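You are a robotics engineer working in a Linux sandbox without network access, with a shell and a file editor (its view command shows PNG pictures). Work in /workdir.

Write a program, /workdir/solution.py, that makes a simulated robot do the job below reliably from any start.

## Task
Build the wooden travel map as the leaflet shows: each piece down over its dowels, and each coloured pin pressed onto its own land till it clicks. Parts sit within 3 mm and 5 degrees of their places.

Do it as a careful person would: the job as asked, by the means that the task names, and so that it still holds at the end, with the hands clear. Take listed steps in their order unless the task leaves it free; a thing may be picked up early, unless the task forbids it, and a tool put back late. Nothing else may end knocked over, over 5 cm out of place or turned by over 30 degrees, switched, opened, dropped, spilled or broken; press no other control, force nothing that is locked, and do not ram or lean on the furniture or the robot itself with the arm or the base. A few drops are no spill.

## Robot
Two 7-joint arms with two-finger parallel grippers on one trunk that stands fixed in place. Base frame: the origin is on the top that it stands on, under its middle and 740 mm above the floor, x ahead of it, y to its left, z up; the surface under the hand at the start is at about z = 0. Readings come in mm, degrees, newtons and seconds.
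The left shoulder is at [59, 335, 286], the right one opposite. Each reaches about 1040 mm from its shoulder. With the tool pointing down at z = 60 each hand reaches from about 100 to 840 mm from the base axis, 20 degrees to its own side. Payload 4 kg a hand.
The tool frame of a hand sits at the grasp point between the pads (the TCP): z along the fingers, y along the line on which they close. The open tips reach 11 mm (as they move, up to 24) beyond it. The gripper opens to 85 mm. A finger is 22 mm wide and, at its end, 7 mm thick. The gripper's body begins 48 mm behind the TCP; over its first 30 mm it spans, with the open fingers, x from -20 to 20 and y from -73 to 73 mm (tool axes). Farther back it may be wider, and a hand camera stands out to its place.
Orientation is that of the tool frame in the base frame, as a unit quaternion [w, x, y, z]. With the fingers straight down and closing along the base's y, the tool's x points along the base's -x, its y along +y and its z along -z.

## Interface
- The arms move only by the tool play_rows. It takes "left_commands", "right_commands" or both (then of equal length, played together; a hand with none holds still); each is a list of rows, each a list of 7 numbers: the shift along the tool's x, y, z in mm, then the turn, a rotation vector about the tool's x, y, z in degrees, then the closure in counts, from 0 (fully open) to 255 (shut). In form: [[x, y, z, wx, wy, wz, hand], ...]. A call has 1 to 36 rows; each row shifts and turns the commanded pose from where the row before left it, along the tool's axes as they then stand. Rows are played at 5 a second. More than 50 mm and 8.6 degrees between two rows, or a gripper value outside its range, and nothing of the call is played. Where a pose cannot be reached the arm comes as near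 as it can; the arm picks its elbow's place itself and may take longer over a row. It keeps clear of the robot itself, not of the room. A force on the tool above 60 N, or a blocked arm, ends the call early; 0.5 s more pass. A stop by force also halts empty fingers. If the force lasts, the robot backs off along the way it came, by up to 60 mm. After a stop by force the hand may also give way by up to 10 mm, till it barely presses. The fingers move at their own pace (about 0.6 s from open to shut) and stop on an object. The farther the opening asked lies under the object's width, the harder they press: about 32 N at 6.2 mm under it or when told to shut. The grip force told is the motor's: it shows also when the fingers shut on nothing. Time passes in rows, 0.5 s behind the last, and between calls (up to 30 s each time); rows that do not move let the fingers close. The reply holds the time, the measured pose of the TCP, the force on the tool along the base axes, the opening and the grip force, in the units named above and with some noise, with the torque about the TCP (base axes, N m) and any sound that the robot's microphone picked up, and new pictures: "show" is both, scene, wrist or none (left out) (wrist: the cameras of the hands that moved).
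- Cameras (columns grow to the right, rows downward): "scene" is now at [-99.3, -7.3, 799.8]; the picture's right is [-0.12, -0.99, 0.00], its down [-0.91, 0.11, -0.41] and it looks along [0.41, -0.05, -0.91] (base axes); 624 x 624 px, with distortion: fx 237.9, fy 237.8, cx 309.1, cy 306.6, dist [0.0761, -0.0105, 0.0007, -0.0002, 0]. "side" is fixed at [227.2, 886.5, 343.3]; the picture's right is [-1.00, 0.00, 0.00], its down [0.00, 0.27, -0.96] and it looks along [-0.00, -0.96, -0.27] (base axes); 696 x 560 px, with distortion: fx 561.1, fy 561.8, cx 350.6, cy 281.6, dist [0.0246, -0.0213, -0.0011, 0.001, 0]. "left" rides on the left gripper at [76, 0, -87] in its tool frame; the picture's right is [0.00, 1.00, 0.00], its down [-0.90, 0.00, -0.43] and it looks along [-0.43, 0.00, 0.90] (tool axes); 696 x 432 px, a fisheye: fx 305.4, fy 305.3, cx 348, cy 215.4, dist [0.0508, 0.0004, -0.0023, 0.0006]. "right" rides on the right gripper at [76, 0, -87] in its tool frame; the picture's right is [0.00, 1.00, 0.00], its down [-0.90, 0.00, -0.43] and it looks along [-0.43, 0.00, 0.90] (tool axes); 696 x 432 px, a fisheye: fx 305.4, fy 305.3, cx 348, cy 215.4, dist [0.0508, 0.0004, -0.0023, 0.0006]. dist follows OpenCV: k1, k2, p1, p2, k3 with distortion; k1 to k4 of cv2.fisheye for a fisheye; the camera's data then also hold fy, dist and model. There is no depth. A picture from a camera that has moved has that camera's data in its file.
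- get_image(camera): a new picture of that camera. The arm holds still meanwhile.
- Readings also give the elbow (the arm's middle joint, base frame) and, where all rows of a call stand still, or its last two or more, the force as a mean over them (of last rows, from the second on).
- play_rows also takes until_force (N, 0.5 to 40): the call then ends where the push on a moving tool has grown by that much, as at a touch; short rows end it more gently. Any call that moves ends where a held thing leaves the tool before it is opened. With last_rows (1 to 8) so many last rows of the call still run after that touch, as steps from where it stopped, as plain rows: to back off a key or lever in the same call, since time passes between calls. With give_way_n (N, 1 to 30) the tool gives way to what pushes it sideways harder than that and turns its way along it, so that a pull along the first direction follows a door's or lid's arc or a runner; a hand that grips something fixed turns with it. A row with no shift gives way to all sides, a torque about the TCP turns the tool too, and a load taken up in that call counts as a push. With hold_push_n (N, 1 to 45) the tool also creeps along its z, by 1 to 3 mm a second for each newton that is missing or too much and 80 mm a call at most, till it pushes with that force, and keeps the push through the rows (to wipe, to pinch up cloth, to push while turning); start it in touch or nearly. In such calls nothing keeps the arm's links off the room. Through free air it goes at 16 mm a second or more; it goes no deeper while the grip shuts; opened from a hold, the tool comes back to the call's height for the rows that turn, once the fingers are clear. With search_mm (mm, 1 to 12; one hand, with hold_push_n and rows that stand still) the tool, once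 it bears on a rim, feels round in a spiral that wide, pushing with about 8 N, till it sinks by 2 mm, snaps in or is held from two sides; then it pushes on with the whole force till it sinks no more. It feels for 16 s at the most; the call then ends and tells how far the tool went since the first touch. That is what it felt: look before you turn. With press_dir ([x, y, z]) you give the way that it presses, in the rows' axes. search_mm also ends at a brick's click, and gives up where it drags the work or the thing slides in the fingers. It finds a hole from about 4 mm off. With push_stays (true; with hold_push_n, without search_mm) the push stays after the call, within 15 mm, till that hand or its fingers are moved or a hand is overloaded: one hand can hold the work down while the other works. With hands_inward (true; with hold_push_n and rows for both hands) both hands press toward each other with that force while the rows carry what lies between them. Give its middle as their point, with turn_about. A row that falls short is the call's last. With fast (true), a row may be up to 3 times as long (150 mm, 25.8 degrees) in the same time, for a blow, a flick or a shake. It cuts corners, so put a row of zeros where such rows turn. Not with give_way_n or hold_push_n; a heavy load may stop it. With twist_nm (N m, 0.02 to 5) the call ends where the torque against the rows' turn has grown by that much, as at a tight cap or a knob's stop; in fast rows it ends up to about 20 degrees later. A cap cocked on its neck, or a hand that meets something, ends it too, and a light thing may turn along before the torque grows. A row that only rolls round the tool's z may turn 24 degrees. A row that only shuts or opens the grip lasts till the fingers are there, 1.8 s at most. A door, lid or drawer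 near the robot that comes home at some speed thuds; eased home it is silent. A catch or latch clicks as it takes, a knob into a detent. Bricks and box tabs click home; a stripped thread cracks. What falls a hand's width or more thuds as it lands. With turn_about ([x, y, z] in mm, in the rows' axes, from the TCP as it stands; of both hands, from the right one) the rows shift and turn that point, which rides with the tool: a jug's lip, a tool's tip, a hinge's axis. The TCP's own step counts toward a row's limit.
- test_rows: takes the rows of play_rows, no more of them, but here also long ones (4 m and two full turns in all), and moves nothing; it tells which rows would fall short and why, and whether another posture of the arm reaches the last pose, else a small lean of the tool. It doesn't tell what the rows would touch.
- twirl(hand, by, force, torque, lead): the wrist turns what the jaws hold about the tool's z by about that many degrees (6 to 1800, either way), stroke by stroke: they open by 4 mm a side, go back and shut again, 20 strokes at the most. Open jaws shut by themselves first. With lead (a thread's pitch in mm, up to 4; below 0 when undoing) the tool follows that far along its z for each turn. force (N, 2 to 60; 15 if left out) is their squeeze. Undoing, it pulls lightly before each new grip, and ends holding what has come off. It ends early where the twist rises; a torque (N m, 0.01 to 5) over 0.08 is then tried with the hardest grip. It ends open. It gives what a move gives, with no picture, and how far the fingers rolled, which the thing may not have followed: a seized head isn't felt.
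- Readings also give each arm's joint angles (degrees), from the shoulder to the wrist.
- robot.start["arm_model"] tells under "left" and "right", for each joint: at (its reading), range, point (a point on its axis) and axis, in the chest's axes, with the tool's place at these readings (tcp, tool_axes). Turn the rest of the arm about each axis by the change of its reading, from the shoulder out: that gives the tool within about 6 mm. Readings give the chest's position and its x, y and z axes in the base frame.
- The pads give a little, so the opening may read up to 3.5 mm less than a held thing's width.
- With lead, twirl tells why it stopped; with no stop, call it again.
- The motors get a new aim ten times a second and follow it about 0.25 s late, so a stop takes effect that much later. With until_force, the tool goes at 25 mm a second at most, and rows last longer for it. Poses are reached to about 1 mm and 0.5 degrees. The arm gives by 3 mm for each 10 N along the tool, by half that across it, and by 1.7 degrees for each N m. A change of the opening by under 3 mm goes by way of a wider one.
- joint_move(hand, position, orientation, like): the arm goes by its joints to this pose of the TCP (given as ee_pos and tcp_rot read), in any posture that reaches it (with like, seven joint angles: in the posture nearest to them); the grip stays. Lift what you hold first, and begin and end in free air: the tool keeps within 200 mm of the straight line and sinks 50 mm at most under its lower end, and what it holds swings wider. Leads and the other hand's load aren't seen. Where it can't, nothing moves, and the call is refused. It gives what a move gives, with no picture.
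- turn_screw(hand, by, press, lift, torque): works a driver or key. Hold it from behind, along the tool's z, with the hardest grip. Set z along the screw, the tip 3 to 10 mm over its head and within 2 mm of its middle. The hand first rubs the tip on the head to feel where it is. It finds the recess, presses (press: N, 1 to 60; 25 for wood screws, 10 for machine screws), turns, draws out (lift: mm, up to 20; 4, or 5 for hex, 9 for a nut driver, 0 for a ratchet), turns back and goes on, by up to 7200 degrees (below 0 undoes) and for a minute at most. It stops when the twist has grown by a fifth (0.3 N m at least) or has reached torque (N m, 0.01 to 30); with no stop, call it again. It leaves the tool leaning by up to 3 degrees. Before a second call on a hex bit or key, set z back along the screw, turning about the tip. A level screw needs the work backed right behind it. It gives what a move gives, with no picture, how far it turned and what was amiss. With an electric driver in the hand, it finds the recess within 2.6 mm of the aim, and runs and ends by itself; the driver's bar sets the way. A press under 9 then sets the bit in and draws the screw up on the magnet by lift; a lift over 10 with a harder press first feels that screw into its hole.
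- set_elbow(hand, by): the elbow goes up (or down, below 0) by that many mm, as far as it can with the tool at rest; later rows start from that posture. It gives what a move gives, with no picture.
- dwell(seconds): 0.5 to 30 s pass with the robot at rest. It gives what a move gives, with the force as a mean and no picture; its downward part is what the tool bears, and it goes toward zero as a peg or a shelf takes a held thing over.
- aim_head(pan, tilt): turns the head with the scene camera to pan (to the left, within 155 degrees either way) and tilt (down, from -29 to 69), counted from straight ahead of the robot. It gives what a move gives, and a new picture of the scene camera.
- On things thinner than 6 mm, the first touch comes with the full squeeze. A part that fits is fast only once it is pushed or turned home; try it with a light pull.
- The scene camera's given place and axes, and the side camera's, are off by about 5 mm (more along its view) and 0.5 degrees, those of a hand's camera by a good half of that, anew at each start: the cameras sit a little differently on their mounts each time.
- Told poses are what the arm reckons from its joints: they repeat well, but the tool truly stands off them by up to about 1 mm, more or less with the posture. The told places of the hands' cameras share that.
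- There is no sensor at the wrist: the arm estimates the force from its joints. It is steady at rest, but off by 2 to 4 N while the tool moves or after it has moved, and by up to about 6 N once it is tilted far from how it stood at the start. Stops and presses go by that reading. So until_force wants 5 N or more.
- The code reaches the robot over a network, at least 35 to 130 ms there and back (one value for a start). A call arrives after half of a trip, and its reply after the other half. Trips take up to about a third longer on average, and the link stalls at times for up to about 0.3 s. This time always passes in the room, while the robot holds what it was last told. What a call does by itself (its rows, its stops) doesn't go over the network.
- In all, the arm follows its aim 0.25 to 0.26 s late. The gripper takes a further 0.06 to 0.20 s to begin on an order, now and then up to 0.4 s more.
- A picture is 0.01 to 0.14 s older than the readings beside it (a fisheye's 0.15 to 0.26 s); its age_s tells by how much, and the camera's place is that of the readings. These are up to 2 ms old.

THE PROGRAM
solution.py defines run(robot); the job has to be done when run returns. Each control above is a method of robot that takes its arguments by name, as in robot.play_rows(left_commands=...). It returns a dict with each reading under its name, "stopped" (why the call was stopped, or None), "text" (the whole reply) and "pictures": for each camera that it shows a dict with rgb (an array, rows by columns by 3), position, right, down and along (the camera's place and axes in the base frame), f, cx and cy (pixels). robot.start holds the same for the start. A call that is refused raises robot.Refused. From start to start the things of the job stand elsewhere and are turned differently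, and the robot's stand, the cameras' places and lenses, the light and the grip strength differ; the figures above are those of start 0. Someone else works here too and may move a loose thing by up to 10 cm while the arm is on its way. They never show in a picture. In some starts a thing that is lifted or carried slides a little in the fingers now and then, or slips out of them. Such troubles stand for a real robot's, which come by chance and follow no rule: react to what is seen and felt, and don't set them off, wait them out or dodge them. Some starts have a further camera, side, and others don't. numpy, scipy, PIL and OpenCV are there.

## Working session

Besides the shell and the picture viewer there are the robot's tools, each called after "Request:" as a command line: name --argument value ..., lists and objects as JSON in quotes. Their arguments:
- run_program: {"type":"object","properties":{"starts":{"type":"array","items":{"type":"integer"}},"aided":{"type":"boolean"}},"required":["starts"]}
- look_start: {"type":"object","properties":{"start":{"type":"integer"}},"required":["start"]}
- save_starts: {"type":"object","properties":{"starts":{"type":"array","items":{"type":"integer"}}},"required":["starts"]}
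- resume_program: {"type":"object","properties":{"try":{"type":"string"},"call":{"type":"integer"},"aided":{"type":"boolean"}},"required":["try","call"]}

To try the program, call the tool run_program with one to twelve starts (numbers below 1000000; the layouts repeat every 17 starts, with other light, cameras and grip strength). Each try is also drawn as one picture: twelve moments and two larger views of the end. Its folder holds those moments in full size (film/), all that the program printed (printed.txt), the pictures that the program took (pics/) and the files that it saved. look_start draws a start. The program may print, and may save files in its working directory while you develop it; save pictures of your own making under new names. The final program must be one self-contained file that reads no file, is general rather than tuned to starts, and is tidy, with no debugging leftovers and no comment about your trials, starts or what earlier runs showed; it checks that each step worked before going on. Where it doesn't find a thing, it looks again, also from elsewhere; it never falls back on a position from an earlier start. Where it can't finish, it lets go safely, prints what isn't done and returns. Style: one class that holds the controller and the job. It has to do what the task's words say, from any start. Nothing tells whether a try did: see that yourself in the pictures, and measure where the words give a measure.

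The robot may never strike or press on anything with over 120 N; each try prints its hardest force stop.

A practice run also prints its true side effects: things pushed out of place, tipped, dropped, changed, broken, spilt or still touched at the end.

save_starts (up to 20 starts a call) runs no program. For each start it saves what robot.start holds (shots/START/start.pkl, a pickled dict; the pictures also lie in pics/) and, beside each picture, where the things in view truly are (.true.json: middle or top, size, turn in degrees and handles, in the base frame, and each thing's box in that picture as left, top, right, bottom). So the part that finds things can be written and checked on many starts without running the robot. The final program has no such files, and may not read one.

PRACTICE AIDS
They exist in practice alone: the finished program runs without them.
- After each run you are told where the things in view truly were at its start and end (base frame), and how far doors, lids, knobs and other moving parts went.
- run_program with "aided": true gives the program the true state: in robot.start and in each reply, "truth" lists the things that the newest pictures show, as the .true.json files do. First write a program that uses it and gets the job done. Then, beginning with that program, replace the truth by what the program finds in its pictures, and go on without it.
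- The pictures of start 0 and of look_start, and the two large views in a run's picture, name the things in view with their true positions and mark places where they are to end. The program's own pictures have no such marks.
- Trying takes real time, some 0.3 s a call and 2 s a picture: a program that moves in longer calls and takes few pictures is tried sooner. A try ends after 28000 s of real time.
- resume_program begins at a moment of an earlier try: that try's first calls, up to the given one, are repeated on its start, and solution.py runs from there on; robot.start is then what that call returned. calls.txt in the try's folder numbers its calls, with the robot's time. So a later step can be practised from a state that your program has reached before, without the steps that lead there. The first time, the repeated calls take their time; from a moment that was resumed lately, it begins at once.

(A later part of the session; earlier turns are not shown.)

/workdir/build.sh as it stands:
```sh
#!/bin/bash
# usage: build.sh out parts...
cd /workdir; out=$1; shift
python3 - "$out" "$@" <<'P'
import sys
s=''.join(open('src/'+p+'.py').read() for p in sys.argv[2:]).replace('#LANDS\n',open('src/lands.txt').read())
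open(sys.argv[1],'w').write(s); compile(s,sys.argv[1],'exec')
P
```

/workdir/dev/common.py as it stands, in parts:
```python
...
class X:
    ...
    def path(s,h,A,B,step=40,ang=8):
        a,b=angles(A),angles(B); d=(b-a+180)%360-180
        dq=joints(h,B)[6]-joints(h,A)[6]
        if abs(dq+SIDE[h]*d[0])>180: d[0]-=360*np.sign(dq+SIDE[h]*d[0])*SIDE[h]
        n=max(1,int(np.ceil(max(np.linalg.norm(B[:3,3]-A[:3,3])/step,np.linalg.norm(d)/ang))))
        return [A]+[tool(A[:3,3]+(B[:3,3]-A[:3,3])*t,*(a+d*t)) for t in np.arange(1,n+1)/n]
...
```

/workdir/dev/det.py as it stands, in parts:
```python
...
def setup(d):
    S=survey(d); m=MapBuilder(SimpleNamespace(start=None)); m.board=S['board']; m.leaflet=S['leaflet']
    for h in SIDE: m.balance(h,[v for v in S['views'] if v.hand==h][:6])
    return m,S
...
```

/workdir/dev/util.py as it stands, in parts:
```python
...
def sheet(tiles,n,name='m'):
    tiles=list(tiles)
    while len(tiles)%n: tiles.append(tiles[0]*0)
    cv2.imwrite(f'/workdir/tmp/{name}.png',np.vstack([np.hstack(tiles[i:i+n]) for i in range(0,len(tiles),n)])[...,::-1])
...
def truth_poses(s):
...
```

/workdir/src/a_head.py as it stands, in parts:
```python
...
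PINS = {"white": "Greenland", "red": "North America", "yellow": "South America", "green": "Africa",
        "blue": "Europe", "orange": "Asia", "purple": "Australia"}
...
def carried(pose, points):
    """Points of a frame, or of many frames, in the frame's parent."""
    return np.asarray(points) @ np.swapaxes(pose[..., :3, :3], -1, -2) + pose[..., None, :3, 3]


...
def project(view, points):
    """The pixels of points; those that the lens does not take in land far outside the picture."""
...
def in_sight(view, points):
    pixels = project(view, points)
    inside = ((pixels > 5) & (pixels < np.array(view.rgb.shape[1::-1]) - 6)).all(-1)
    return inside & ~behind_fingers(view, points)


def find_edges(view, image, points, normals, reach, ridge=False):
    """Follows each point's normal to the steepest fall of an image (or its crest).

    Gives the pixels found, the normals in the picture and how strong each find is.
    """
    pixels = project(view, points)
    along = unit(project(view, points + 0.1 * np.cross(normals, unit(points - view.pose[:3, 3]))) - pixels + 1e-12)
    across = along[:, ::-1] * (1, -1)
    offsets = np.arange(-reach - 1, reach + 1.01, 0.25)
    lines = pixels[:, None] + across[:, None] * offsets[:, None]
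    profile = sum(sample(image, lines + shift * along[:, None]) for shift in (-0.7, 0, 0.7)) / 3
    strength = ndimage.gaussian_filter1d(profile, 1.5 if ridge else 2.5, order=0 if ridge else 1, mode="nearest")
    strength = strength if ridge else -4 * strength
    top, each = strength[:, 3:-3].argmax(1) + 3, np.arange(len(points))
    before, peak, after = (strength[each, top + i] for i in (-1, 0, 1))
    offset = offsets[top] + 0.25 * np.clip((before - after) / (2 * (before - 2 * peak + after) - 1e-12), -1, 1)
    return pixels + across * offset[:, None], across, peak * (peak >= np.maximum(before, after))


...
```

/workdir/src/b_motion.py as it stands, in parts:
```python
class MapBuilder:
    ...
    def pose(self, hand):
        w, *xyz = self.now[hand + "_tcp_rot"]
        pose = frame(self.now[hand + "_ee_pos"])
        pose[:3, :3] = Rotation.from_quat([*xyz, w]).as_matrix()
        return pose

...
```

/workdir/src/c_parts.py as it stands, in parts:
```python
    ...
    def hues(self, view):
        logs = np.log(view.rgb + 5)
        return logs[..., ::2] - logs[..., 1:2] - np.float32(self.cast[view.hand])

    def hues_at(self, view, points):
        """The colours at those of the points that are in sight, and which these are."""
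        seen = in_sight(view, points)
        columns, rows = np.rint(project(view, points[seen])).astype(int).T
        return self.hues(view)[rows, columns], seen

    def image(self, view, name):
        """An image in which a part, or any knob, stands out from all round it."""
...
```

```bash
cd /workdir && cat src/b_motion.py
```

```text
class MapBuilder:
    def __init__(self, robot):
        self.robot, self.now = robot, robot.start
        self.random = np.random.default_rng(0)
        self.opening = dict.fromkeys(SIDE, 85.0)      # as asked of each hand
        self.mount = dict.fromkeys(SIDE, np.eye(4))   # each camera's true pose, from its told one
        self.cast = {}                                # each camera's colour cast
        self.table_hue = {}
        self.bare = np.zeros(len(TABLE), bool)        # where the bare table has been seen
        self.board = {}                               # the board's pose as each arm sees it
        self.leaflet = None
        self.where = {}                               # the last known pose of each part
        self.done = []
        self.held = None
        self.views = []
        self.pin = pin_surface()

    # ---- Moving ----

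    def pose(self, hand):
        w, *xyz = self.now[hand + "_tcp_rot"]
        pose = frame(self.now[hand + "_ee_pos"])
        pose[:3, :3] = Rotation.from_quat([*xyz, w]).as_matrix()
        return pose

    def rows(self, hand, poses, still=0):
        poses = [self.pose(hand), *poses]
        steps = [step_between(a, b) for a, b in zip(poses, poses[1:])] + [np.zeros(6)] * still
        closure = int(np.clip((86 - self.opening[hand]) / 0.338, 0, 255))
        return {hand + "_commands": [[*step.tolist(), closure] for step in steps]}

    def play(self, hand, poses=(), still=0, **options):
        """Takes a hand through these poses. Tells whether it went through without a stop."""
        while len(poses) + still > MAX_ROWS:
            first, poses = poses[:MAX_ROWS - 6], poses[MAX_ROWS - 6:]
            if not self.play(hand, first) or not self.is_at(hand, first[-1]):
                return False
        self.now = self.robot.play_rows(**self.rows(hand, poses, still), **options)
        return not self.now["stopped"]

    def is_at(self, hand, pose):
        return (abs(step_between(self.pose(hand), pose)) < (4, 4, 4, 2, 2, 2)).all()

    def grip(self, hand, opening):
        self.opening[hand] = opening
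        self.play(hand, still=3)
        return self.now[hand + "_opening"]

    def spell(self, hand, pose):
        """Position and Euler angles of a tool pose, with the yaw counted within the wrist's own range."""
        yaw, pitch, roll = Rotation.from_matrix(pose[:3, :3] @ FINGERS_DOWN).as_euler("ZYX", degrees=True)
        x, y = pose[:2, 3] - WRIST * pose[:2, 2] - SHOULDER[:2] * (1, SIDE[hand])
        near = np.degrees(np.arctan2(y, x)) + SIDE[hand] * (180 - SWIVEL - posture(hand, pose)[0][6])
        return np.r_[pose[:3, 3], near + wrapped(yaw - near), pitch, roll]

    @staticmethod
    def track(stations, stride):
        """Tool poses from the first station on through the others, at most `stride` apart."""
        spelt = []
        for a, b in zip(stations, stations[1:]):
            count = int(max(np.linalg.norm((b - a)[:3]) / stride, np.linalg.norm((b - a)[3:]) / (0.2 * stride))) + 1
            spelt += list(np.linspace(a, b, count + 1)[1:])
        spelt = np.array(spelt)
        return list(tool(spelt[:, :3], *spelt[:, 3:].T))

    def can_follow(self, hand, poses):
        reply = self.robot.test_rows(**self.rows(hand, poses))
        if "fall short" in reply["text"]: self.log("TEST", reply["text"][:150])
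        return "fall short" not in reply["text"]

    def line(self, hand, goal, stride=30, **options):
        """Moves the tool straight to a pose close by."""
        a, b = self.spell(hand, self.pose(hand)), self.spell(hand, goal)
        b[3] = a[3] + wrapped(b[3] - a[3])
        return self.play(hand, self.track([a, b], stride), **options)

    def obstacles(self, hand, but=None):
        """What this hand has to keep clear of, with a margin round the big things."""
        found = [rod((0, 0, -50), (0, 0, 20), 59), (frame((-20, 0, 97)), (88, 24, 9), 8),
                 rod((-14, 0, 108), (-140, 0, 800), 40)]
        found += [rod((60, 330 * side, -50), (60, 332 * side, 290), 58) for side in SIDE.values()]
        other = next(name for name in SIDE if name != hand)
        pose = self.pose(other)
        links = [SHOULDER * (1, SIDE[other], 1), self.now[other + "_elbow"], pose[:3, 3] - WRIST * pose[:3, 2]]
        found += [rod(a, b, 70) for a, b in zip(links, links[1:])] + [rod(links[2], pose[:3, 3] - 60 * pose[:3, 2], 105)]
        sheet = self.leaflet @ frame(roll=90 - LEAFLET_LEAN) @ frame((0, LEAFLET_LENGTH / 2, -40))
        found.append((sheet, (LEAFLET_WIDTH / 2, LEAFLET_LENGTH / 2, 40), 10))
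        found.append((self.board[hand] @ frame((0, 0, -BOARD_TOP)), (*BOARD_HALF, BOARD_TOP), 0))
        for name, pose in self.where.items():
            if name != but:
                ends, radius = ((8, 20), HEAD_RADIUS) if name in PINS else ((9, STUD_TOP - 5), KNOB_RADIUS + 1)
                found.append(rod(*carried(pose, [(0, 0, z) for z in ends]), radius))
        return found

    def travel(self, hand, goal, **options):
        """Moves a hand through free air to a pose, round whatever is in the way."""
        balls = hand_shape(max(self.opening[hand], 20))
        if self.held:
            balls = np.vstack([balls, self.held.balls])
        obstacles = self.obstacles(hand, self.held and self.held.name)
        a, b = self.spell(hand, self.pose(hand)), self.spell(hand, goal)
        share = np.linspace(0, 1, 13)[:, None]
        for count in (1, 200):
            vias = (a + b) / 2 + self.random.normal(size=(count, 6)) * (count > 1) * (110, 110, 0, 35, 12, 0)
            vias[count // 2 + 1:, 2] += self.random.uniform(0, 150, len(vias[count // 2 + 1:]))
            ways = np.concatenate([a + share * (vias[:, None] - a), vias[:, None] + share * (b - vias[:, None])], 1)
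            poses = tool(ways[..., :3], *np.moveaxis(ways[..., 3:], -1, 0))
            lowest = (carried(poses, balls[:, :3])[..., 2] - balls[:, 3]).min(-1)
            ease = np.stack([np.minimum(clearance(poses, balls, obstacles), 12), np.minimum(lowest, 80) + 3,
                             -20 * np.maximum(strain(hand, poses), 0.5)])
            lack = np.clip(np.minimum(ease[..., :1], ease[..., -1:]) - 4 - ease, 0, None).max(-1)
            cost = np.linalg.norm(np.diff(ways, axis=1) * (1, 1, 2, 1, 3, 3), axis=-1).sum(-1) + 50 * lack.sum(0)
            for best in np.argsort(cost)[:6]:
                stations = [a, vias[best], b]
                if lack[:, best].max() < (0.1 if count == 1 else 6) and self.can_follow(hand, self.track(stations, 80)):
                    return self.play(hand, self.track(stations, 38), **options) and self.is_at(hand, goal)
        return False

    def home(self, hand):
        return tool((330, 570 * SIDE[hand], 190), 150 * SIDE[hand])

    def unwind(self, hand):
        """Brings an arm home by its joints, into the posture that the plans count on."""
        goal = self.home(hand)
        *xyz, w = Rotation.from_matrix(goal[:3, :3]).as_quat().tolist()
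        self.now = self.robot.joint_move(hand=hand, position=goal[:3, 3].tolist(), orientation=[w, *xyz],
                                         like=posture(hand, goal)[0].tolist())

    def take_turn(self, hand):
        """Parks the other arm."""
        other = next(name for name in SIDE if name != hand)
        if not self.is_at(other, self.home(other)) and not self.travel(other, self.home(other)):
            self.unwind(other)

    # ---- Looking ----

    def view(self, camera):
        """The newest picture of a camera, with all that is needed to measure in it."""
        picture = self.now["pictures"][camera]
        told = frame(picture["position"])
        told[:3, :3] = Rotation.from_matrix(np.transpose([picture[k] for k in ("right", "down", "along")])).as_matrix()
        view = SimpleNamespace(rgb=blur(picture["rgb"].astype(np.float32), 0.5), hand=camera, pose=told,
                               focal=(picture["f"], picture["fy"]), centre=(picture["cx"], picture["cy"]),
                               dist=picture["dist"], fisheye=picture["model"] == "fisheye", images={})
        if camera in SIDE:
            view.pose, view.tool, view.opening = told @ self.mount[camera], self.pose(camera), self.now[camera + "_opening"]
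            self.views.append(view)
        return view

    def look_at(self, point, back, hands=SIDE, yaw=None, pitch=10):
        """A picture of a point from an easy pose about `back` away, at the yaw and pitch wished for if it can be."""
        choices = grid(np.arange(-180, 180, 15), np.arange(-30, 51, 10), (back, 0.75 * back, 1.25 * back))
        poses = tool(point, choices[:, 0], choices[:, 1], back=choices[:, 2])
        ranked = []
        for hand in hands:
            gap = clearance(poses, hand_shape(self.opening[hand]), self.obstacles(hand))
            turn = abs(wrapped(choices[:, 0] - (self.spell(hand, self.pose(hand))[3] if yaw is None else yaw)))
            cost = 3 * strain(hand, poses) + np.clip(20 - gap, 0, None) ** 2 / 100 + (choices[:, 2] != back) / 2
            cost += ((choices[:, 1] - pitch) / 30) ** 2 + turn / (200 if yaw is None else 50)
            cost += self.is_at(hand, self.home(hand)) / 2
            ranked += [(cost[i], hand, i) for i in np.argsort(cost)[:20:4] if gap[i] > 5 and cost[i] < 10]
        for _, hand, i in sorted(ranked):
            self.take_turn(hand)
            if self.travel(hand, poses[i], still=2, show="wrist"):
                return self.view(hand)
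        return None

    # ---- The board and the leaflet ----

    @staticmethod
    def against_table(view):
        """How far each pixel's colour lies from the table's, and by how much it is lighter."""
        pixels = project(view, at_height(grid(np.arange(100, 600, 10), np.arange(-500, 501, 10)), 0))
        logs = np.log(view.rgb + 5)
        logs -= np.median([sample(channel, pixels) for channel in np.moveaxis(logs, -1, 0)], axis=1)
        return np.linalg.norm(logs - logs.mean(-1, keepdims=True), axis=-1), logs[..., 2]

    def find_furniture(self, pan):
        """Finds the board, but for half a turn, and the foot of the leaflet with the head's camera."""
        self.now = self.robot.aim_head(pan=pan, tilt=60)
        view = self.view("scene")
        red, _, blue = np.moveaxis(view.rgb + 5, -1, 0)
        cells = grid(*[np.arange(-half - 18, half + 20, 4) for half in BOARD_HALF])
        depth = (BOARD_HALF - abs(cells)).min(1)
        cells, inside = cells[depth < 30], depth[depth < 30] > 0
        score, board = match(view, np.log(blue / red), frame((400, 0, BOARD_TOP)), 280, cells,
                             np.where(inside, 1 / inside.sum(), -1 / (~inside).sum()), np.arange(-180, 0, 2), 4)
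        cells = grid(np.arange(-LEAFLET_WIDTH / 2 - 30, LEAFLET_WIDTH / 2 + 30, 3), np.arange(-13.5, 15, 3))
        inside = (abs(cells[:, 0]) < LEAFLET_WIDTH / 2) & (cells[:, 1] > 0)
        tint, light = self.against_table(view)
        paper = np.clip(light / 0.3, 0, 1) - 0.6 * np.clip(1.5 - tint / 0.07, 0, 1)
        contrast, self.leaflet = match(view, paper, frame((520, 0, 0)), 220, cells,
                                       np.where(inside, 1 / inside.sum(), -1 / (~inside).sum()), np.arange(-130, -50), 3)
        self.board = dict.fromkeys(SIDE, board)
        self.log("furniture", score, contrast, board[:2, 3], self.leaflet[:2, 3])
        return score > 0.15 and contrast > 0.75

    def lines(self, view):
        """An image of the thin bright lines on the board's blue face."""
        if "lines" not in view.images:
            light = np.log(view.rgb @ np.float32([0, 0.6, 0.4]) + 5)
            blueness = blur(view.rgb[..., 2] - view.rgb[..., 0], 1.5) / (blur(view.rgb[..., 2], 1.5) + 20)
            view.images["face"] = cv2.erode((blueness > 0.08).astype(np.float32), np.ones((5, 5)))
            view.images["lines"] = (blur(light, 0.5) - blur(light, 2.5)) * view.images["face"]
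        return view.images["lines"]

    def printed(self):
        """Points and normals of the outlines printed on the board that no piece covers yet."""
        bare = [border(np.array(land[3:]) * PRINT_SCALE + PRINT_SHIFT, 1.5)
                for name, land in LANDS.items() if name not in self.done]
        return [at_height(np.vstack(part), 0) for part in zip(*bare)]

    def fit_board(self, view, pose, slack, reaches=(4, 2.5, 1.5)):
        image, (points, normals) = self.lines(view), self.printed()

        def measure(view, pose, reach):
            placed = carried(pose, points)
            seen = in_sight(view, placed) & (sample(view.images["face"], project(view, placed)) > 0.5)
            seen &= unit(view.pose[:3, 3] - placed)[:, 2] > 0.55
            pixels, across, strength = find_edges(view, image, placed[seen], normals[seen] @ pose[:3, :3].T, reach, True)
            return points[seen], pixels, across, strength > 0.04

        pose, ((agree, due),) = fit(measure, [view], pose, slack, reaches)
        self.log("board", agree, due, pose[:3, 3])
        return pose if agree > max(20, 0.6 * due) else None

    def seek_board(self, view, reach, yaws, slack):
        points = self.printed()[0][:, :2]
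        _, pose = match(view, np.clip(self.lines(view), 0, 0.15), self.board[view.hand], reach, points,
                        np.ones(len(points)), yaws, 1.5)
        return self.fit_board(view, pose, slack)

    def calibrate(self, hand):
        """Looks at the board from several sides to learn how this hand's camera sits, and where the board is."""
        shots = []
        for aside, turn, pitch, back in ((60, 80, 20, 190), (-60, 140, 0, 130), (0, 200, 30, 150), (70, 270, 10, 170),
                                         (-70, 220, -10, 110), (0, 110, 10, 100)):
            point = self.board[hand][:3, 3] + (-10, aside * SIDE[hand], 0)
            view = self.look_at(point, back, [hand], (turn - 40) * SIDE[hand], pitch)
            yaws = np.arange(-4, 4.1, 0.8)
            pose = view and self.seek_board(view, 25, np.r_[yaws, yaws + 180], (20, 20, 20, 5, 5, 5))
            if pose is not None:
                shots.append((view.pose, np.linalg.inv(view.pose) @ pose))
                self.board[hand] = pose
        if len(shots) < 4:
            return False
        first = self.board[hand]

        def misses(x):
            mount, board = step_pose(x[:6]), first @ step_pose(x[6:])
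            apart = [step_between(board, told @ mount @ seen) * (3, 3, 3, 10, 10, 10) for told, seen in shots]
            return np.r_[np.ravel(apart), x[:6] / (4, 4, 4, 0.6, 0.6, 0.6), board[2, 3] - BOARD_TOP]

        result = least_squares(misses, np.zeros(12), loss="soft_l1")
        self.mount[hand], self.board[hand] = step_pose(result.x[:6]), first @ step_pose(result.x[6:])
        for view in self.views:
            if view.hand == hand:
                view.pose = view.pose @ self.mount[hand]
        self.balance(hand, [view for view in self.views if view.hand == hand])
        self.log("calibrated", hand, result.x[:6], self.board[hand][:3, 3], abs(result.fun).max())
        return True

    def balance(self, hand, views):
        """Takes a camera's colour cast from the board's blue, and the table's colour from round the board."""
        self.cast[hand] = np.zeros(2)
        cells = grid(*[np.arange(-half - 65, half + 70, 10) for half in BOARD_HALF])
        depth, cells = (BOARD_HALF - abs(cells)).min(1), carried(self.board[hand], at_height(cells, 0))
        board, table = (np.median(np.vstack([self.hues_at(view, part)[0] for view in views]), axis=0)
                        for part in (cells[depth > 10], cells[depth < -20]))
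        self.cast[hand] = board - BOARD_HUE
        self.table_hue[hand] = table - self.cast[hand]
```

```bash
cd /workdir && cat src/c_parts.py src/t_survey.py dev/det.py dev/util.py; cut -c1-200 src/lands.txt | head -30
```

```text
    # ---- The parts ----

    def hues(self, view):
        logs = np.log(view.rgb + 5)
        return logs[..., ::2] - logs[..., 1:2] - np.float32(self.cast[view.hand])

    def hues_at(self, view, points):
        """The colours at those of the points that are in sight, and which these are."""
        seen = in_sight(view, points)
        columns, rows = np.rint(project(view, points[seen])).astype(int).T
        return self.hues(view)[rows, columns], seen

    def image(self, view, name):
        """An image in which a part, or any knob, stands out from all round it."""
        key = "wood" if name in LANDS else name
        if key not in view.images:
            red, green, blue = np.moveaxis(view.rgb, -1, 0)
            if key == "wood":
                image = (red / np.exp(self.cast[view.hand][0]) - 0.5 * green) / np.median(green[:200]) * 2
            elif key == "white":
                around = cv2.medianBlur(blue.astype(np.uint8), 71) + 5.0
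                tinge = np.linalg.norm(self.hues(view), axis=-1)
                image = np.clip(np.log((blue + 5) / around) / 0.35 - 6 * np.maximum(tinge - 0.05, 0), -1, 1)
            else:
                a, b, least = HUES[key]
                along, off = np.moveaxis(self.hues(view) @ np.array([[a, -b], [b, a]]) / np.hypot(a, b), -1, 0)
                image = np.minimum(along / np.hypot(a, b), 1) - 2 * np.maximum(abs(off) - 0.08, 0)
                image = np.maximum(image, 0) + 0.5 - least
            view.images[key] = image.astype(np.float32)
        return view.images[key]

    def spots(self, views, name):
        """Points on the table at which two views or more show a blob like this pin, or like a knob."""
        radius = 7.0 if name == "knob" else 10.5
        eyes, directions = [], []
        for view in views:
            mask = cv2.morphologyEx(np.uint8(self.image(view, name) > 0.5), cv2.MORPH_CLOSE, np.ones((3, 3)))
            count, _, stats, middles = cv2.connectedComponentsWithStats(mask)
            for ray, (_, _, width, height, area) in zip(rays(view, middles)[1:], stats[1:]):
                distance = (view.pose[2, 3] - 20) / max(-ray[2], 1e-3)
                size = radius * view.focal[0] / distance
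                if ray[2] < -0.45 and 0.6 < area / size ** 2 < 7 and max(width, height) < 4.5 * size:
                    eyes.append(view.pose[:3, 3])
                    directions.append(ray)
        eyes, directions = np.reshape(eyes, (-1, 3)), np.reshape(directions, (-1, 3))
        heights = np.arange(6, 70, 2)[:, None]
        points = (eyes + directions * ((heights - eyes[:, 2]) / directions[:, 2])[..., None]).reshape(-1, 3)
        points = points[(abs(points[:, :2] - (330, 0)) < (450, 760)).all(1)]
        votes = np.exp(-(np.cross(points[:, None] - eyes, directions) ** 2).sum(-1) / 30)
        found = []
        while votes.size and votes.sum(1).max() > 1.4:
            best = votes.sum(1).argmax()
            found.append(points[best])
            votes[:, votes[best] > 0.1] = 0
        return found

    def resemblance(self, view, name, poses):
        """How well each of many poses of a part agrees with a view, from 0 to 1."""
        image = self.image(view, name)
        if name in PINS:
            points = (self.pin[0][::41] - (0, 0, 14)) * 0.85 + (0, 0, 14)
            return np.clip(sample(image, project(view, carried(poses, points))) / 0.7, 0, 1).mean(-1)
        points, normals = piece_rim(name, 7)
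        inside, outside = (sample(image, project(view, carried(poses, points + way * normals))) for way in (-2.5, 2.5))
        return np.clip((inside - outside) / (abs(inside) + 0.3) * 2.5, -0.3, 1).mean(-1)

    def fit_part(self, name, views, pose, slack, reaches=(6, 3, 2), expected=None):
        """A part's pose fitted to its edges, and the share of them that each view shows where they belong."""
        def measure(view, pose, reach):
            eye = carried(np.linalg.inv(pose), [view.pose[:3, 3]])[0]
            points, normals = self.pin if name in PINS else piece_rim(name, 1.5)
            toward = unit(eye - points)
            if name in PINS:
                clear = np.linalg.norm(np.cross((0, 0, HEAD_HEIGHT) - points, toward), axis=1) > HEAD_RADIUS + 0.3
                seen = (abs((normals * toward).sum(1)) < 0.055) & (clear | (points[:, 2] > 15) | (eye[2] < 40))
            else:
                seen = toward[:, 2] > 0.4
            seen[seen] = in_sight(view, carried(pose, points[seen]))
            pixels, across, strength = find_edges(view, self.image(view, name), carried(pose, points[seen]),
                                                  normals[seen] @ pose[:3, :3].T, reach)
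            return points[seen], pixels - across * EDGE_BIAS[name in PINS], across, strength > 0.05

        pose, counts = fit(measure, views, pose, slack, reaches, expected)
        return pose, counts[:, 0] / np.maximum(counts[:, 1], 30)

    def guesses(self, name, spot, askew):
        """Poses that would put a pin's middle, or a piece's knob, at a spot."""
        if name in PINS:
            turns = grid(np.arange(0, 360, 15), (60, 83, 105)) if askew else np.zeros((1, 2))
            return frame(spot, *turns.T) @ frame((0, 0, -16))
        leans = grid(np.arange(0, 360, 45), (10, 22)) if askew else np.zeros((1, 2))
        leans = frame(spot, *leans.T) @ frame(yaw=-leans[:, 0])
        return (leans[:, None] @ frame((0, 0, -17), np.arange(0, 360, 4))).reshape(-1, 4, 4)

    def locate(self, name, views, spots=None):
        """Finds a part in views from several places and notes its pose. Tells whether it did."""
        spots = self.spots(views, name if name in PINS else "knob") if spots is None else spots
        best = (0.6, None)
        for askew in (False, True):
            ranked = []
            for spot in spots[:3] if name in PINS else spots:
                near = [view for view in views if in_sight(view, spot[None])[0]]
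                near = sorted(near, key=lambda view: np.linalg.norm(view.pose[:3, 3] - spot))[:4]
                if len(near) > 1:
                    poses = self.guesses(name, spot, askew)
                    scores = np.sort([self.resemblance(view, name, poses) for view in near], axis=0)[-2:].mean(0)
                    ranked += [(scores[i], poses[i], near) for i in np.argsort(-scores)[:1 + askew]]
            for _, guess, near in sorted(ranked, key=lambda entry: -entry[0])[:3]:
                lean = 10 if askew else 0.05
                pose, shares = self.fit_part(name, near, guess, (5, 5, 5, lean, lean, 10), (6, 4, 3, 2))
                score = np.sort(shares)[-3:].dot((0.2, 0.4, 0.4)[-len(shares):]) / (1 if len(shares) > 2 else 0.8)
                self.log("  try", name, askew, _, shares, pose[:3, 3], pose[2, 2])
                if score - 0.05 * askew > best[0] and (name in LANDS or askew == (pose[2, 2] < 0.85)):
                    best = (score, pose)
                if best[0] > 0.8 and name in LANDS:
                    break
            if best[0] > 0.8 and name in LANDS:
                break
        if best[1] is not None:
            self.where[name] = best[1]
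        self.log("locate", name, best[0], best[1] is not None and best[1][:3, 3])
        return best[1] is not None

    def log(self, *a):
        print(file=open('log.txt', 'a'), *[np.round(x, 2) if isinstance(x, (float, np.ndarray, np.floating)) else x for x in a])

    def survey(self, hand):
        for x, y in ((200, 40), (130, 170), (250, 320), (520, 330), (500, 540), (220, 520)):
            v = self.look_at((x, y * SIDE[hand], 0), 200, [hand])
            self.said = self.__dict__.get('said', []) + [('survey', hand, x, y, v and self.spell(hand, v.tool).round(), self.now[hand + '_joint angles'])]

def run(robot):
    import pickle
    np.set_printoptions(precision=2, suppress=True, linewidth=200)
    m = MapBuilder(robot)
    for hand in SIDE: m.unwind(hand)
    m.find_furniture(0)
    scene = m.view('scene')
    try:
        for hand in SIDE:
            m.calibrate(hand); m.survey(hand)
    finally:
        open('said.txt', 'w').write('\n'.join(map(str, m.said)))
        for v in m.views + [scene]: v.images = {}; v.rgb = v.rgb.round().astype(np.uint8)
        pickle.dump(dict(views=m.views, scene=scene, board=m.board, leaflet=m.leaflet, mount=m.mount), open('survey.pkl', 'wb'))
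import sys; sys.path.insert(0,'/workdir/dev')
from util import *
from solution import *
def setup(d):
    S=survey(d); m=MapBuilder(SimpleNamespace(start=None)); m.board=S['board']; m.leaflet=S['leaflet']
    for h in SIDE: m.balance(h,[v for v in S['views'] if v.hand==h][:6])
    return m,S
if __name__=='__main__':
  for d in sorted(glob.glob('/workdir/runs/00[67]_*'+(sys.argv[1] if len(sys.argv)>1 else ''))):
    s=int(d.split('start')[1]); m,S=setup(d); T=truth_poses(s); L=[]; m.log=lambda *a:L.append(a); t=time.time()
    sp=m.spots(S['views'],'knob'); print(d,len(sp),m.table_hue)
    for n in [*LANDS,*PINS]:
        L.clear(); ok=m.locate(n,S['views'],sp if n in LANDS else None)
        if ok:
            e=step_between(T[n],m.where[n]); 
            if T[n][2,2]<.5: e=np.r_[carried(m.where[n],[(0,0,14)])[0]-carried(T[n],[(0,0,14)])[0],m.where[n][:3,2]]
            print('%-14s'%n,round(L[-1][2],2),e.round(1),' | '.join('%d %.2f %s'%(a[2],a[3],a[4]) for a in L[:-1][:(1 if n in LANDS else 2)]))
        else: print(n,'MISSING',L)
    print(time.time()-t)
import sys, pickle, glob, time, json, os
sys.path.insert(0,'/workdir')
import numpy as np, cv2
np.set_printoptions(precision=2,suppress=True,linewidth=200)
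def sheet(tiles,n,name='m'):
    tiles=list(tiles)
    while len(tiles)%n: tiles.append(tiles[0]*0)
    cv2.imwrite(f'/workdir/tmp/{name}.png',np.vstack([np.hstack(tiles[i:i+n]) for i in range(0,len(tiles),n)])[...,::-1])
def survey(d):
    S=pickle.load(open(d+'/survey.pkl','rb'))
    for v in S['views']: v.rgb=v.rgb.astype(np.float32)
    return S
def truth(s):
    out={}
    for f in glob.glob(f'/workdir/shots/{s%17}/pics/*.true.json'):
        d=json.load(open(f)); d=d if isinstance(d,list) else d.get('things',d)
        for t in d: out[t['name']]=t
    return out
def truth_poses(s):
    import solution as S
    T=truth(s); out={}
    for n,l in S.LANDS.items():
        t=T[n.lower()+(' piece' if n!='compass rose' else '')]; V=np.array(l[3:]); c=(V.max(0)+V.min(0))/2
        out[n]=S.frame((*t['centre'][:2],0),t['yaw'])@S.frame((*(np.array(l[0])-c),0))
    for n in S.PINS:
        t=T[n+' map pin']; out[n]=S.frame((*t['centre'][:2],t['centre'][2]-14)); 
        if t.get('tilt',0)>20: out[n]=S.frame(t['centre'],0,90)@S.frame((0,0,-14))
    return out
LANDS = {
    "North America": [
        (-114.2, 37.2), (-144.0, 68.9), (-90.8, 40.4), (-181.7, 83.0), (-110.4, 81.3), (-105.7, 64.4),
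        (-92.0, 55.3), (-87.5, 69.0), (-73.4, 64.4), (-63.1, 52.4), (-80.3, 39.0), (-89.6, 16.3),
        (-96.6, 20.8), (-108.0, 16.3), (-97.7, 1.3), (-102.3, -4.8), (-118.5, 4.3), (-139.2, 31.3),
        (-143.8, 52.5), (-162.1, 64.6), (-187.4, 69.2)],
    "Greenland": [
        (-45.1, 83.6), (-63.3, 95.9), (-27.6, 94.4), (-80.2, 94.7), (-64.5, 103.5), (-29.8, 104.8),
        (-13.9, 97.4), (-20.7, 81.1), (-47.2, 62.9), (-58.7, 73.4), (-63.3, 85.6)],
    "Europe": [
        (33.2, 58.6), (11.5, 48.5), (51.7, 65.8), (24.1, 82.4), (48.4, 77.7), (62.1, 79.4), (59.8, 46.4),
        (37.0, 42.0), (31.1, 32.9), (18.4, 40.4), (5.9, 38.9), (0.0, 32.9), (-9.2, 32.9), (-8.2, 41.8),
        (-0.0, 44.8), (-2.4, 50.7), (11.5, 58.4), (8.1, 68.9)],
    "Asia": [
        (112.5, 44.9), (73.6, 29.8), (149.4, 68.8), (65.5, 79.3), (84.2, 85.2), (121.7, 92.9),
        (154.6, 85.7), (186.2, 79.3), (184.0, 58.5), (164.3, 61.5), (161.0, 43.4), (142.6, 32.8),
        (140.3, 13.4), (126.4, 5.8), (125.3, -9.2), (115.9, -9.1), (106.8, 8.7), (92.0, -13.7),
        (81.5, 10.3), (69.0, 11.8), (55.0, -3.1), (43.5, 22.3), (41.2, 35.6), (63.1, 40.2)],
    "Africa": [
        (27.6, -10.2), (2.4, 5.8), (31.1, -52.7), (-4.8, 26.7), (13.9, 28.2), (25.4, 22.2), (37.9, 22.1),
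        (50.7, -7.8), (59.7, -7.9), (47.1, -31.7), (48.3, -46.7), (37.9, -70.7), (24.0, -76.7),
        (16.0, -49.9), (17.2, -33.2), (11.5, -18.2), (-7.0, -18.1), (-17.3, -3.1), (-15.0, 13.2)],
    "South America": [
        (-60.9, -42.3), (-77.0, -24.3), (-70.1, -67.8), (-88.7, -13.8), (-77.1, -7.8), (-57.5, -18.2),
        (-37.8, -34.9), (-45.0, -58.1), (-72.4, -89.9), (-74.6, -105.3), (-83.9, -100.8), (-79.4, -52.9),
        (-91.0, -31.9)],
    "Australia": [
        (154.8, -60.2), (139.1, -66.1), (171.2, -67.6), (129.7, -57.5), (154.1, -39.4), (160.8, -48.0),
        (166.7, -37.8), (180.4, -63.2), (174.6, -82.5), (163.1, -81.1), (152.6, -75.1), (132.1, -78.1)],
    "compass rose": [
```

```bash
cd /workdir && sed -i 's/across = along\[:, ::-1\] \* (1, -1)/across = along[:, ::-1] * (-1, 1)/' src/a_head.py && sed -i "s/else: print(n,'MISSING',L)/else: print(n,'MISSING',T[n][:3,3].round(),[(int(a[2]),round(a[3],2),a[4].round(2).tolist(),a[5].round().tolist()) for a in L[:-1][:2]])/" dev/det.py && ./build.sh solution.py a_head b_motion c_parts t_survey && python3 dev/det.py 23 | cut -c1-200; python3 dev/det.py 27 | cut -c1-200
```

```text
/workdir/runs/007_start23 27 {'left': array([-0.15, -0.1 ]), 'right': array([-0.14, -0.11])}
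North America  1.0 [ 0.1  0.5  0.4 -0.   0.   0.1] 0 0.93 [1.   1.   0.98 0.9 ]
Greenland      0.99 [-0.1 -0.4  1.5  0.  -0.  -0.2] 0 0.96 [1.   1.   0.95 0.2 ]
Europe         1.0 [ 0.5  0.6 -0.3  0.   0.  -0.2] 0 0.97 [1.   0.99 1.   0.91]
Asia           1.0 [ 0.4 -0.6 -0.2 -0.   0.   0.1] 0 0.96 [1.   0.92 1.   1.  ]
Africa         1.0 [ 0.9 -1.3 -0.  -0.   0.  -0.3] 0 0.87 [1. 1. 1. 1.]
South America  1.0 [ 0.4  0.4  0.9  0.  -0.   0. ] 0 0.91 [1.   1.   0.98 0.97]
Australia      0.98 [ 0.5 -0.2  1.2  0.  -0.   0.5] 0 0.79 [0.98 1.   0.96 0.95]
compass rose   0.89 [-0.1  0.5  1.5 -0.1 -2.4 -0.5] 0 0.31 [0.58 0.52 0.55 0.55]
white          0.95 [ 0.6  0.4  0.5  0.  -0.  -7.4] 0 0.99 [0.95 0.87 1.   0.49] | 0 0.00 [0.28 0.06 0.16 0.01]
red            0.99 [ 0.8  0.2 -0.4 -0.   0.  -0.6] 0 0.75 [0.97 1.   0.99 0.9 ] | 1 0.85 [0.66 0.77 0.79 0.52]
yellow         0.98 [ 0.1 -0.3  0.3  0.   0.   1.1] 0 0.95 [0.88 1.   0.83 1.  ] | 0 0.54 [0.38 0.29 0.23 0.4 ]
green          0.99 [ 0.9  0.1 -1.   0.  -0.  -0.3] 0 0.97 [1.   0.97 1.   0.51] | 1 0.91 [1.  1.  1.  0.4]
blue           1.0 [ 0.3 -0.7 -0.  -0.   0.   0.2] 0 0.97 [1. 1. 1. 1.] | 1 0.95 [1.   0.94 0.98 0.54]
orange         1.0 [ 0.1 -0.  -0.7  0.  -0.   1.4] 0 0.82 [1.   0.97 1.   1.  ] | 0 0.57 [0.27 0.32 0.38 0.46]
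purple         1.0 [-0.  -0.1  0.5  0.   0.   0.4] 0 0.99 [1.  1.  1.  0.9] | 1 0.85 [0.4  0.39 0.48 0.43]
7.845681190490723
/workdir/runs/007_start27 21 {'left': array([-0.15, -0.1 ]), 'right': array([-0.14, -0.11])}
North America  1.0 [ 0.6  0.8 -0.4  0.   0.   0.3] 0 0.90 [1.   0.92 1.   1.  ]
Greenland      0.96 [-0.4  0.6 -0.6 -0.  -0.   0.2] 0 0.89 [0.97 0.97 0.94 0.94]
Europe         1.0 [ 1.2 -0.5  0.1  0.   0.  -0.4] 0 0.99 [0.98 1.   1.   1.  ]
Asia           1.0 [ 0.5 -0.8  0.5  0.  -0.   0.4] 0 0.90 [1. 1. 1. 1.]
Africa         1.0 [-0.2  0.   0.   0.  -0.   0.1] 0 0.86 [1.   1.   0.98 0.99]
South America  0.99 [ 0.5 -0.5 -0.3 -0.   0.  -0.3] 0 0.95 [1.   0.96 0.98 0.93]
Australia      0.99 [-0.9  0.7 -0.2 -0.  -0.  -0.5] 0 0.96 [0.99 0.93 1.   0.94]
compass rose   0.95 [-0.5 -0.5 -0.1  0.   0.   0. ] 0 0.70 [0.99 0.88 0.93 0.86]
white          0.67 [-2.1  0.8  3.4  0.8 -0.1  0.5] 0 0.75 [0.31 0.46 0.31 0.42] | 0 0.00 [0.04 0.21 0.1  0.25]
red            0.91 [ 0.2  0.7  0.   0.   0.  -0.8] 0 0.92 [0.84 0.89 0.96 0.87] | 1 0.91 [0.5  0.9  0.92 0.51]
yellow         0.88 [ 1.5  0.6 -0.4 -0.9 -0.   0.3] 0 0.93 [0.57 0.56 0.75 0.62] | 0 0.59 [0.17 0.14 0.41 0.29]
green          1.0 [ 0.7 -0.  -0.1  0.   0.   0.6] 0 0.99 [0.98 0.9  1.   1.  ] | 1 0.95 [0.65 0.63 0.57 1.  ]
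blue           1.0 [ 0.5 -0.2  0.5  0.  -0.  -0.1] 0 0.93 [0.83 1.   1.   1.  ] | 0 0.12 [0.17 0.15 0.13 0.13]
orange         1.0 [ 0.   0.3 -0.7 -0.   0.   0.4] 0 0.91 [0.96 1.   1.   0.99] | 0 0.56 [0.28 0.15 0.29 0.24]
purple         1.0 [ 0.1  0.9 -0.7 -0.  -0.   0.8] 0 0.93 [1. 1. 1. 1.] | 1 0.89 [1.   1.   0.47 1.  ]
6.760973930358887
```

```bash
cd /workdir && for s in 12 26 28; do python3 dev/det.py $s | cut -c1-170; done
```

```text
/workdir/runs/006_start12 19 {'left': array([-0.15, -0.09]), 'right': array([-0.14, -0.1 ])}
North America  1.0 [ 1.2 -0.   0.1 -0.   0.  -0.2] 0 0.84 [1.   0.95 1.   1.  ]
Greenland      0.98 [-0.6  0.5 -0.5  0.  -0.  -0.2] 0 0.97 [1.   0.99 0.   0.93]
Europe         0.99 [-0.7  0.5  0.4 -0.   0.   0. ] 0 0.98 [1.   0.95 1.   0.97]
Asia           0.98 [-0.1 -0.2  0.2  0.  -0.  -0.3] 0 0.92 [0.8  1.   0.98 0.93]
Africa         1.0 [-0.4  0.1 -0.8 -0.   0.   0.4] 0 0.92 [1.   1.   1.   0.97]
South America  1.0 [-0.1  0.9  0.   0.  -0.   0.1] 0 0.94 [0.98 1.   0.96 1.  ]
Australia      1.0 [ 0.  -0.4 -0.1  0.  -0.   0.3] 0 0.96 [0.98 1.   1.   0.99]
compass rose MISSING [ 600. -353.    0.] [(0, np.float32(0.3), [0.19, 0.18, 0.23, 0.16], [580.0, -101.0, 23.0]), (0, np.float32(0.29), [0.25, 0.25, 0.25, 0.32], [355.0, -
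white MISSING [109. 184.   0.] [(0, np.float32(0.75), [0.71, 0.23, 0.61, 0.28], [109.0, 185.0, -1.0]), (0, np.float32(0.18), [0.13, 0.18, 0.57, 0.3], [765.0, 209.0, 16.0]
red            0.96 [ 0.9  0.4 -0.5 -0.  -0.  -2.5] 0 0.98 [0.86 0.93 0.96 0.97] | 0 0.07 [0.06 0.07 0.07 0.1 ]
yellow         0.65 [  37.8 -256.7   -0.7  -16.4   44.1   39.4] 0 0.55 [0.26 0.37 0.31 0.35] | 0 0.48 [0.61 0.42 0.   0.47]
green          1.0 [ 0.2  0.4  0.6 -0.  -0.  -0.1] 0 0.99 [0.93 1.   1.   1.  ] | 1 0.95 [0.62 0.92 0.9  0.49]
blue           0.97 [ 0.8  0.8 -0.3  0.  -0.   0.5] 0 0.99 [0.97 0.81 0.98 0.95] | 0 0.12 [0.   0.14 0.16 0.24]
orange         1.0 [-0.4 -0.4 -2.2 -0.  -0.  -1.8] 0 0.81 [1.   1.   0.96 1.  ] | 0 0.57 [0.08 0.15 0.07 0.19]
purple         0.84 [ 0.   0.5  0.6 -0.   0.  -2.9] 0 0.88 [0.87 0.96 0.51] | 1 0.67 [0.62 1.   0.53]
8.010498762130737
/workdir/runs/007_start26 14 {'left': array([-0.14, -0.1 ]), 'right': array([-0.14, -0.11])}
North America  0.99 [-0.1 -0.2  0.3 -0.  -0.   0.6] 0 0.93 [1.   0.95 0.99 0.99]
Greenland      1.0 [-0.2  0.2  0.1  0.   0.   0.1] 0 0.95 [1.   1.   0.96 0.99]
Europe         0.98 [-0.1 -0.3 -0.6 -0.  -0.   0.3] 0 0.90 [1.   0.93 0.98 0.96]
Asia           0.99 [ 0.8 -0.4 -0.4  0.  -0.  -0.2] 0 0.79 [1.   0.73 1.   0.97]
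Africa         1.0 [ 0.3  0.7 -0.4 -0.  -0.  -0.2] 0 0.92 [0.99 1.   1.   1.  ]
South America  0.99 [ 0.7 -0.1 -0.3  0.  -0.  -0.4] 0 0.93 [0.97 0.98 0.99 0.97]
Australia      0.97 [0.1 0.1 0.1 0.  0.  0.2] 0 0.90 [1.   0.99 0.9  0.9 ]
compass rose   0.92 [ 0.1  0.2  0.   0.   0.  -0.6] 0 0.83 [0.46 0.99 0.87 0.87]
white          0.88 [-14.6  -8.4   5.9 -10.   45.2  43.5] 0 0.63 [0.64 0.6  1.   0.65] | 0 0.00 [0.09 0.   0.22 0.26]
red            1.0 [-0.8  0.2  0.4 -0.  -0.   1.3] 0 0.92 [1. 1. 1. 1.] | 1 0.94 [0.99 0.82 0.5  0.74]
yellow         1.0 [ 0.1 -0.2  0.3 -0.   0.  -0.5] 0 0.99 [1. 1. 1. 1.] | 0 0.46 [0.4  0.5  0.43 0.44]
green          1.0 [-0.6 -0.4 -0.7  0.  -0.   0.3] 0 0.98 [1. 1. 1. 1.] | 1 0.97 [0.55 0.91 1.   1.  ]
blue           0.99 [-0.1  0.6 -0.1  0.  -0.   0.3] 0 0.98 [1.   0.92 0.97 1.  ] | 1 0.96 [0.95 0.83 1.   0.47]
orange         1.0 [-0.1  0.1 -0.7  0.  -0.  -0.9] 0 0.93 [1.   1.   0.98 1.  ] | 0 0.57 [0.07 0.18 0.55 0.31]
purple         0.95 [-0.5  0.1  0.2  0.  -0.  -1.3] 0 0.97 [0.99 0.91 0.93 0.86] | 1 0.79 [1.   0.56 0.97 0.89]
6.182492256164551
/workdir/runs/007_start28 23 {'left': array([-0.15, -0.1 ]), 'right': array([-0.13, -0.1 ])}
North America  1.0 [ 0.4  1.  -1.2 -0.  -0.   0.4] 0 0.97 [1.   1.   1.   0.85]
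Greenland      0.9 [ 1.  -0.5  0.1 -0.   0.   0.1] 0 0.75 [1.   0.83 0.43 0.83]
Europe         1.0 [ 0.2 -0.3  0.2 -0.   0.   0.1] 0 0.98 [1.   1.   1.   0.99]
Asia           0.99 [-0.6 -0.7  0.2 -0.   0.   0.4] 0 0.93 [1.   0.99 0.85 0.96]
Africa         1.0 [ 0.1 -1.1 -1.  -0.  -0.  -0.3] 0 0.88 [1.   1.   0.98 0.96]
South America  0.95 [ 1.1 -1.8 -0.2 -0.  -0.  -0.6] 0 0.87 [0.94 0.98 0.73 0.91]
Australia      0.96 [-0.9 -0.2 -0.6  0.  -0.  -0.1] 0 0.73 [0.94 1.   0.   0.9 ]
compass rose   0.91 [-0.9  0.9 -0.7  0.  -0.  -0.1] 0 0.51 [1.   0.94 0.69 0.63]
white MISSING [205. 228.   0.] [(0, np.float32(0.46), [0.48, 0.26, 0.39, 0.58], [205.0, 229.0, -0.0]), (0, np.float32(0.18), [0.15, 0.15, 0.21, 0.56], [87.0, -263.0, 9.0]
red            0.95 [-0.3  0.9 -0.5 -0.   0.   0.9] 0 0.88 [0.87 1.   0.77 0.95] | 0 0.07 [0.12 0.12 0.07 0.15]
yellow         0.99 [-0.5 -0.1 -0.9 -0.  -0.   1.5] 0 0.99 [0.96 0.99 1.   0.16] | 0 0.57 [0.05 0.78 0.45 0.16]
green          0.87 [-0.5  0.4 -0.8  0.   0.   1.5] 0 0.97 [0.98 0.62 0.78 0.82] | 1 0.89 [0.88 0.56 0.89 0.83]
blue           0.88 [-1.6  1.  -2.9 -0.   0.   4.7] 0 0.86 [0.83 0.96 0.79 0.69] | 0 0.13 [0.   0.28 0.14 0.15]
orange         1.0 [ 0.4  1.7 -0.7  0.  -0.  -1.1] 0 0.85 [0.99 1.   0.99 1.  ] | 0 0.52 [0.39 0.07 0.37 0.15]
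purple         0.96 [ 0.2 -0.2 -2.1 -0.  -0.  -2.3] 0 0.94 [0.94 0.87 0.99 0.93] | 1 0.94 [0.83 0.84 0.88 0.94]
6.9904725551605225
```

```bash
cd /workdir && cat > dev/crops.py <<'E'
import sys; sys.path.insert(0,'/workdir/dev')
from det import *
name=sys.argv[1]; tiles=[]
for d in sorted(glob.glob('/workdir/runs/00[67]_*')):
    s=int(d.split('start')[1]); m,S=setup(d); T=truth_poses(s); spot=carried(T[name],[(0,0,14)])[0]
    near=sorted([v for v in S['views'] if in_sight(v,spot[None])[0]],key=lambda v:np.linalg.norm(v.pose[:3,3]-spot))[:4]
    for v in (near*4)[:4]:
        c=project(v,spot[None])[0]; R=35 if name in PINS else 50
        cut=lambda im:cv2.resize(cv2.getRectSubPix(im.astype(np.float32),(2*R,2*R),tuple(map(float,c))),(175,175),interpolation=cv2.INTER_CUBIC)
        tiles+=[cut(v.rgb).clip(0,255),np.dstack([cut(m.image(v,name))*120+120]*3).clip(0,255)]
sheet(tiles,8)
E
python3 dev/crops.py white
```

```text
[ WARN:0@2.234] global loadsave.cpp:1063 imwrite_ Unsupported depth image for selected encoder is fallbacked to CV_8U.
```

View /workdir/tmp/m.png

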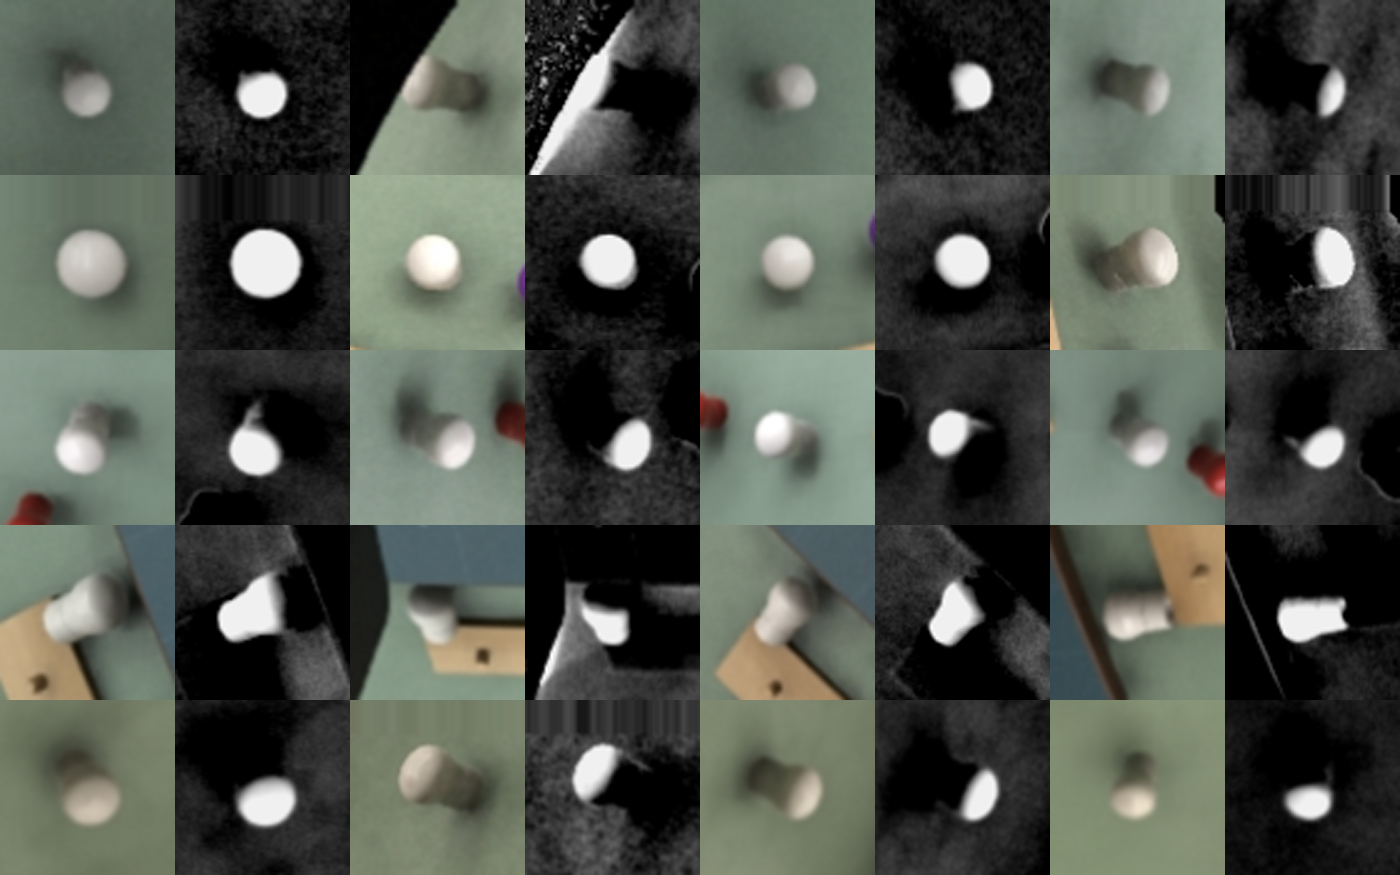

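```bash
cd /workdir && cat > dev/crops2.py <<'E'
import sys; sys.path.insert(0,'/workdir/dev')
from det import *
name=sys.argv[1]; tiles=[]
for d in sorted(glob.glob('/workdir/runs/00[67]_*')):
    s=int(d.split('start')[1]); m,S=setup(d); T=truth_poses(s); spot=carried(T[name],[(0,0,14)])[0]
    near=sorted([v for v in S['views'] if in_sight(v,spot[None])[0]],key=lambda v:np.linalg.norm(v.pose[:3,3]-spot))[:4]
    for v in (near*4)[1:4]:
        c=project(v,spot[None])[0]; R=30 if name in PINS else 50
        cut=lambda im:cv2.resize(cv2.getRectSubPix(im.astype(np.float32),(2*R,2*R),tuple(map(float,c))),(155,155),interpolation=cv2.INTER_CUBIC)
        h=m.hues(v)
        tiles+=[cut(v.rgb).clip(0,255)]+[np.dstack([cut(h[...,k])*500+128]*3).clip(0,255) for k in (0,1)]
        print(s,[m.hues_at(v,carried(T[name],[(0,0,z)]))[0].round(2).tolist() for z in (26,14,6)], m.cast[v.hand])
sheet([t.astype(np.uint8) for t in tiles],9)
E
python3 dev/crops2.py white | sed -E 's/([0-9]\.[0-9]{2})[0-9]+/\1/g'
```

```text
12 [[[-0.0, 0.01]], [[-0.02, -0.07]], [[-0.03, -0.10]]] [ 0.04 -0.07]
12 [[[-0.00, 0.00]], [[0.0, 0.0]], [[-0.01, -0.05]]] [ 0.02 -0.04]
12 [[[-0.00, 0.00]], [[-0.02, -0.07]], [[-0.03, -0.09]]] [ 0.02 -0.04]
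23 [[[-0.05, 0.05]], [[-0.05, 0.05]], [[-0.05, 0.03]]] [ 0.05 -0.06]
23 [[[0.0, 0.01]], [[0.00, 0.01]], [[0.0, 0.00]]] [ 0.02 -0.04]
23 [[[-0.01, 0.02]], [[0.03, -0.07]], [[-0.02, -0.10]]] [ 0.05 -0.06]
26 [[[-0.00, 0.0]], [[-0.02, -0.05]], [[-0.05, -0.09]]] [ 0.03 -0.02]
26 [[[-0.0, 0.00]], [[0.0, -0.00]], [[-0.01, -0.07]]] [ 0.01 -0.01]
26 [[[0.0, 0.00]], [[0.0, -0.03]], [[-0.05, -0.10]]] [ 0.01 -0.01]
27 [[[-0.01, -0.10]], [[0.00, -0.0]], [[0.00, 0.00]]] [-0.01 -0.05]
27 [[[0.0, -0.03]], [[-0.00, 0.00]], [[-0.00, 0.00]]] [ 0.05 -0.06]
27 [[[0.0, -0.00]], [[-0.00, -0.00]], [[-0.0, -0.00]]] [ 0.05 -0.06]
28 [[[0.0, 0.01]], [[0.0, -0.09]], [[-0.05, -0.07]]] [ 0.05 -0.11]
28 [[[-0.02, 0.02]], [[-0.05, -0.09]], [[-0.09, -0.10]]] [ 0.08 -0.12]
28 [[[-0.01, 0.01]], [[-0.02, -0.01]], [[-0.09, -0.10]]] [ 0.08 -0.12]
```

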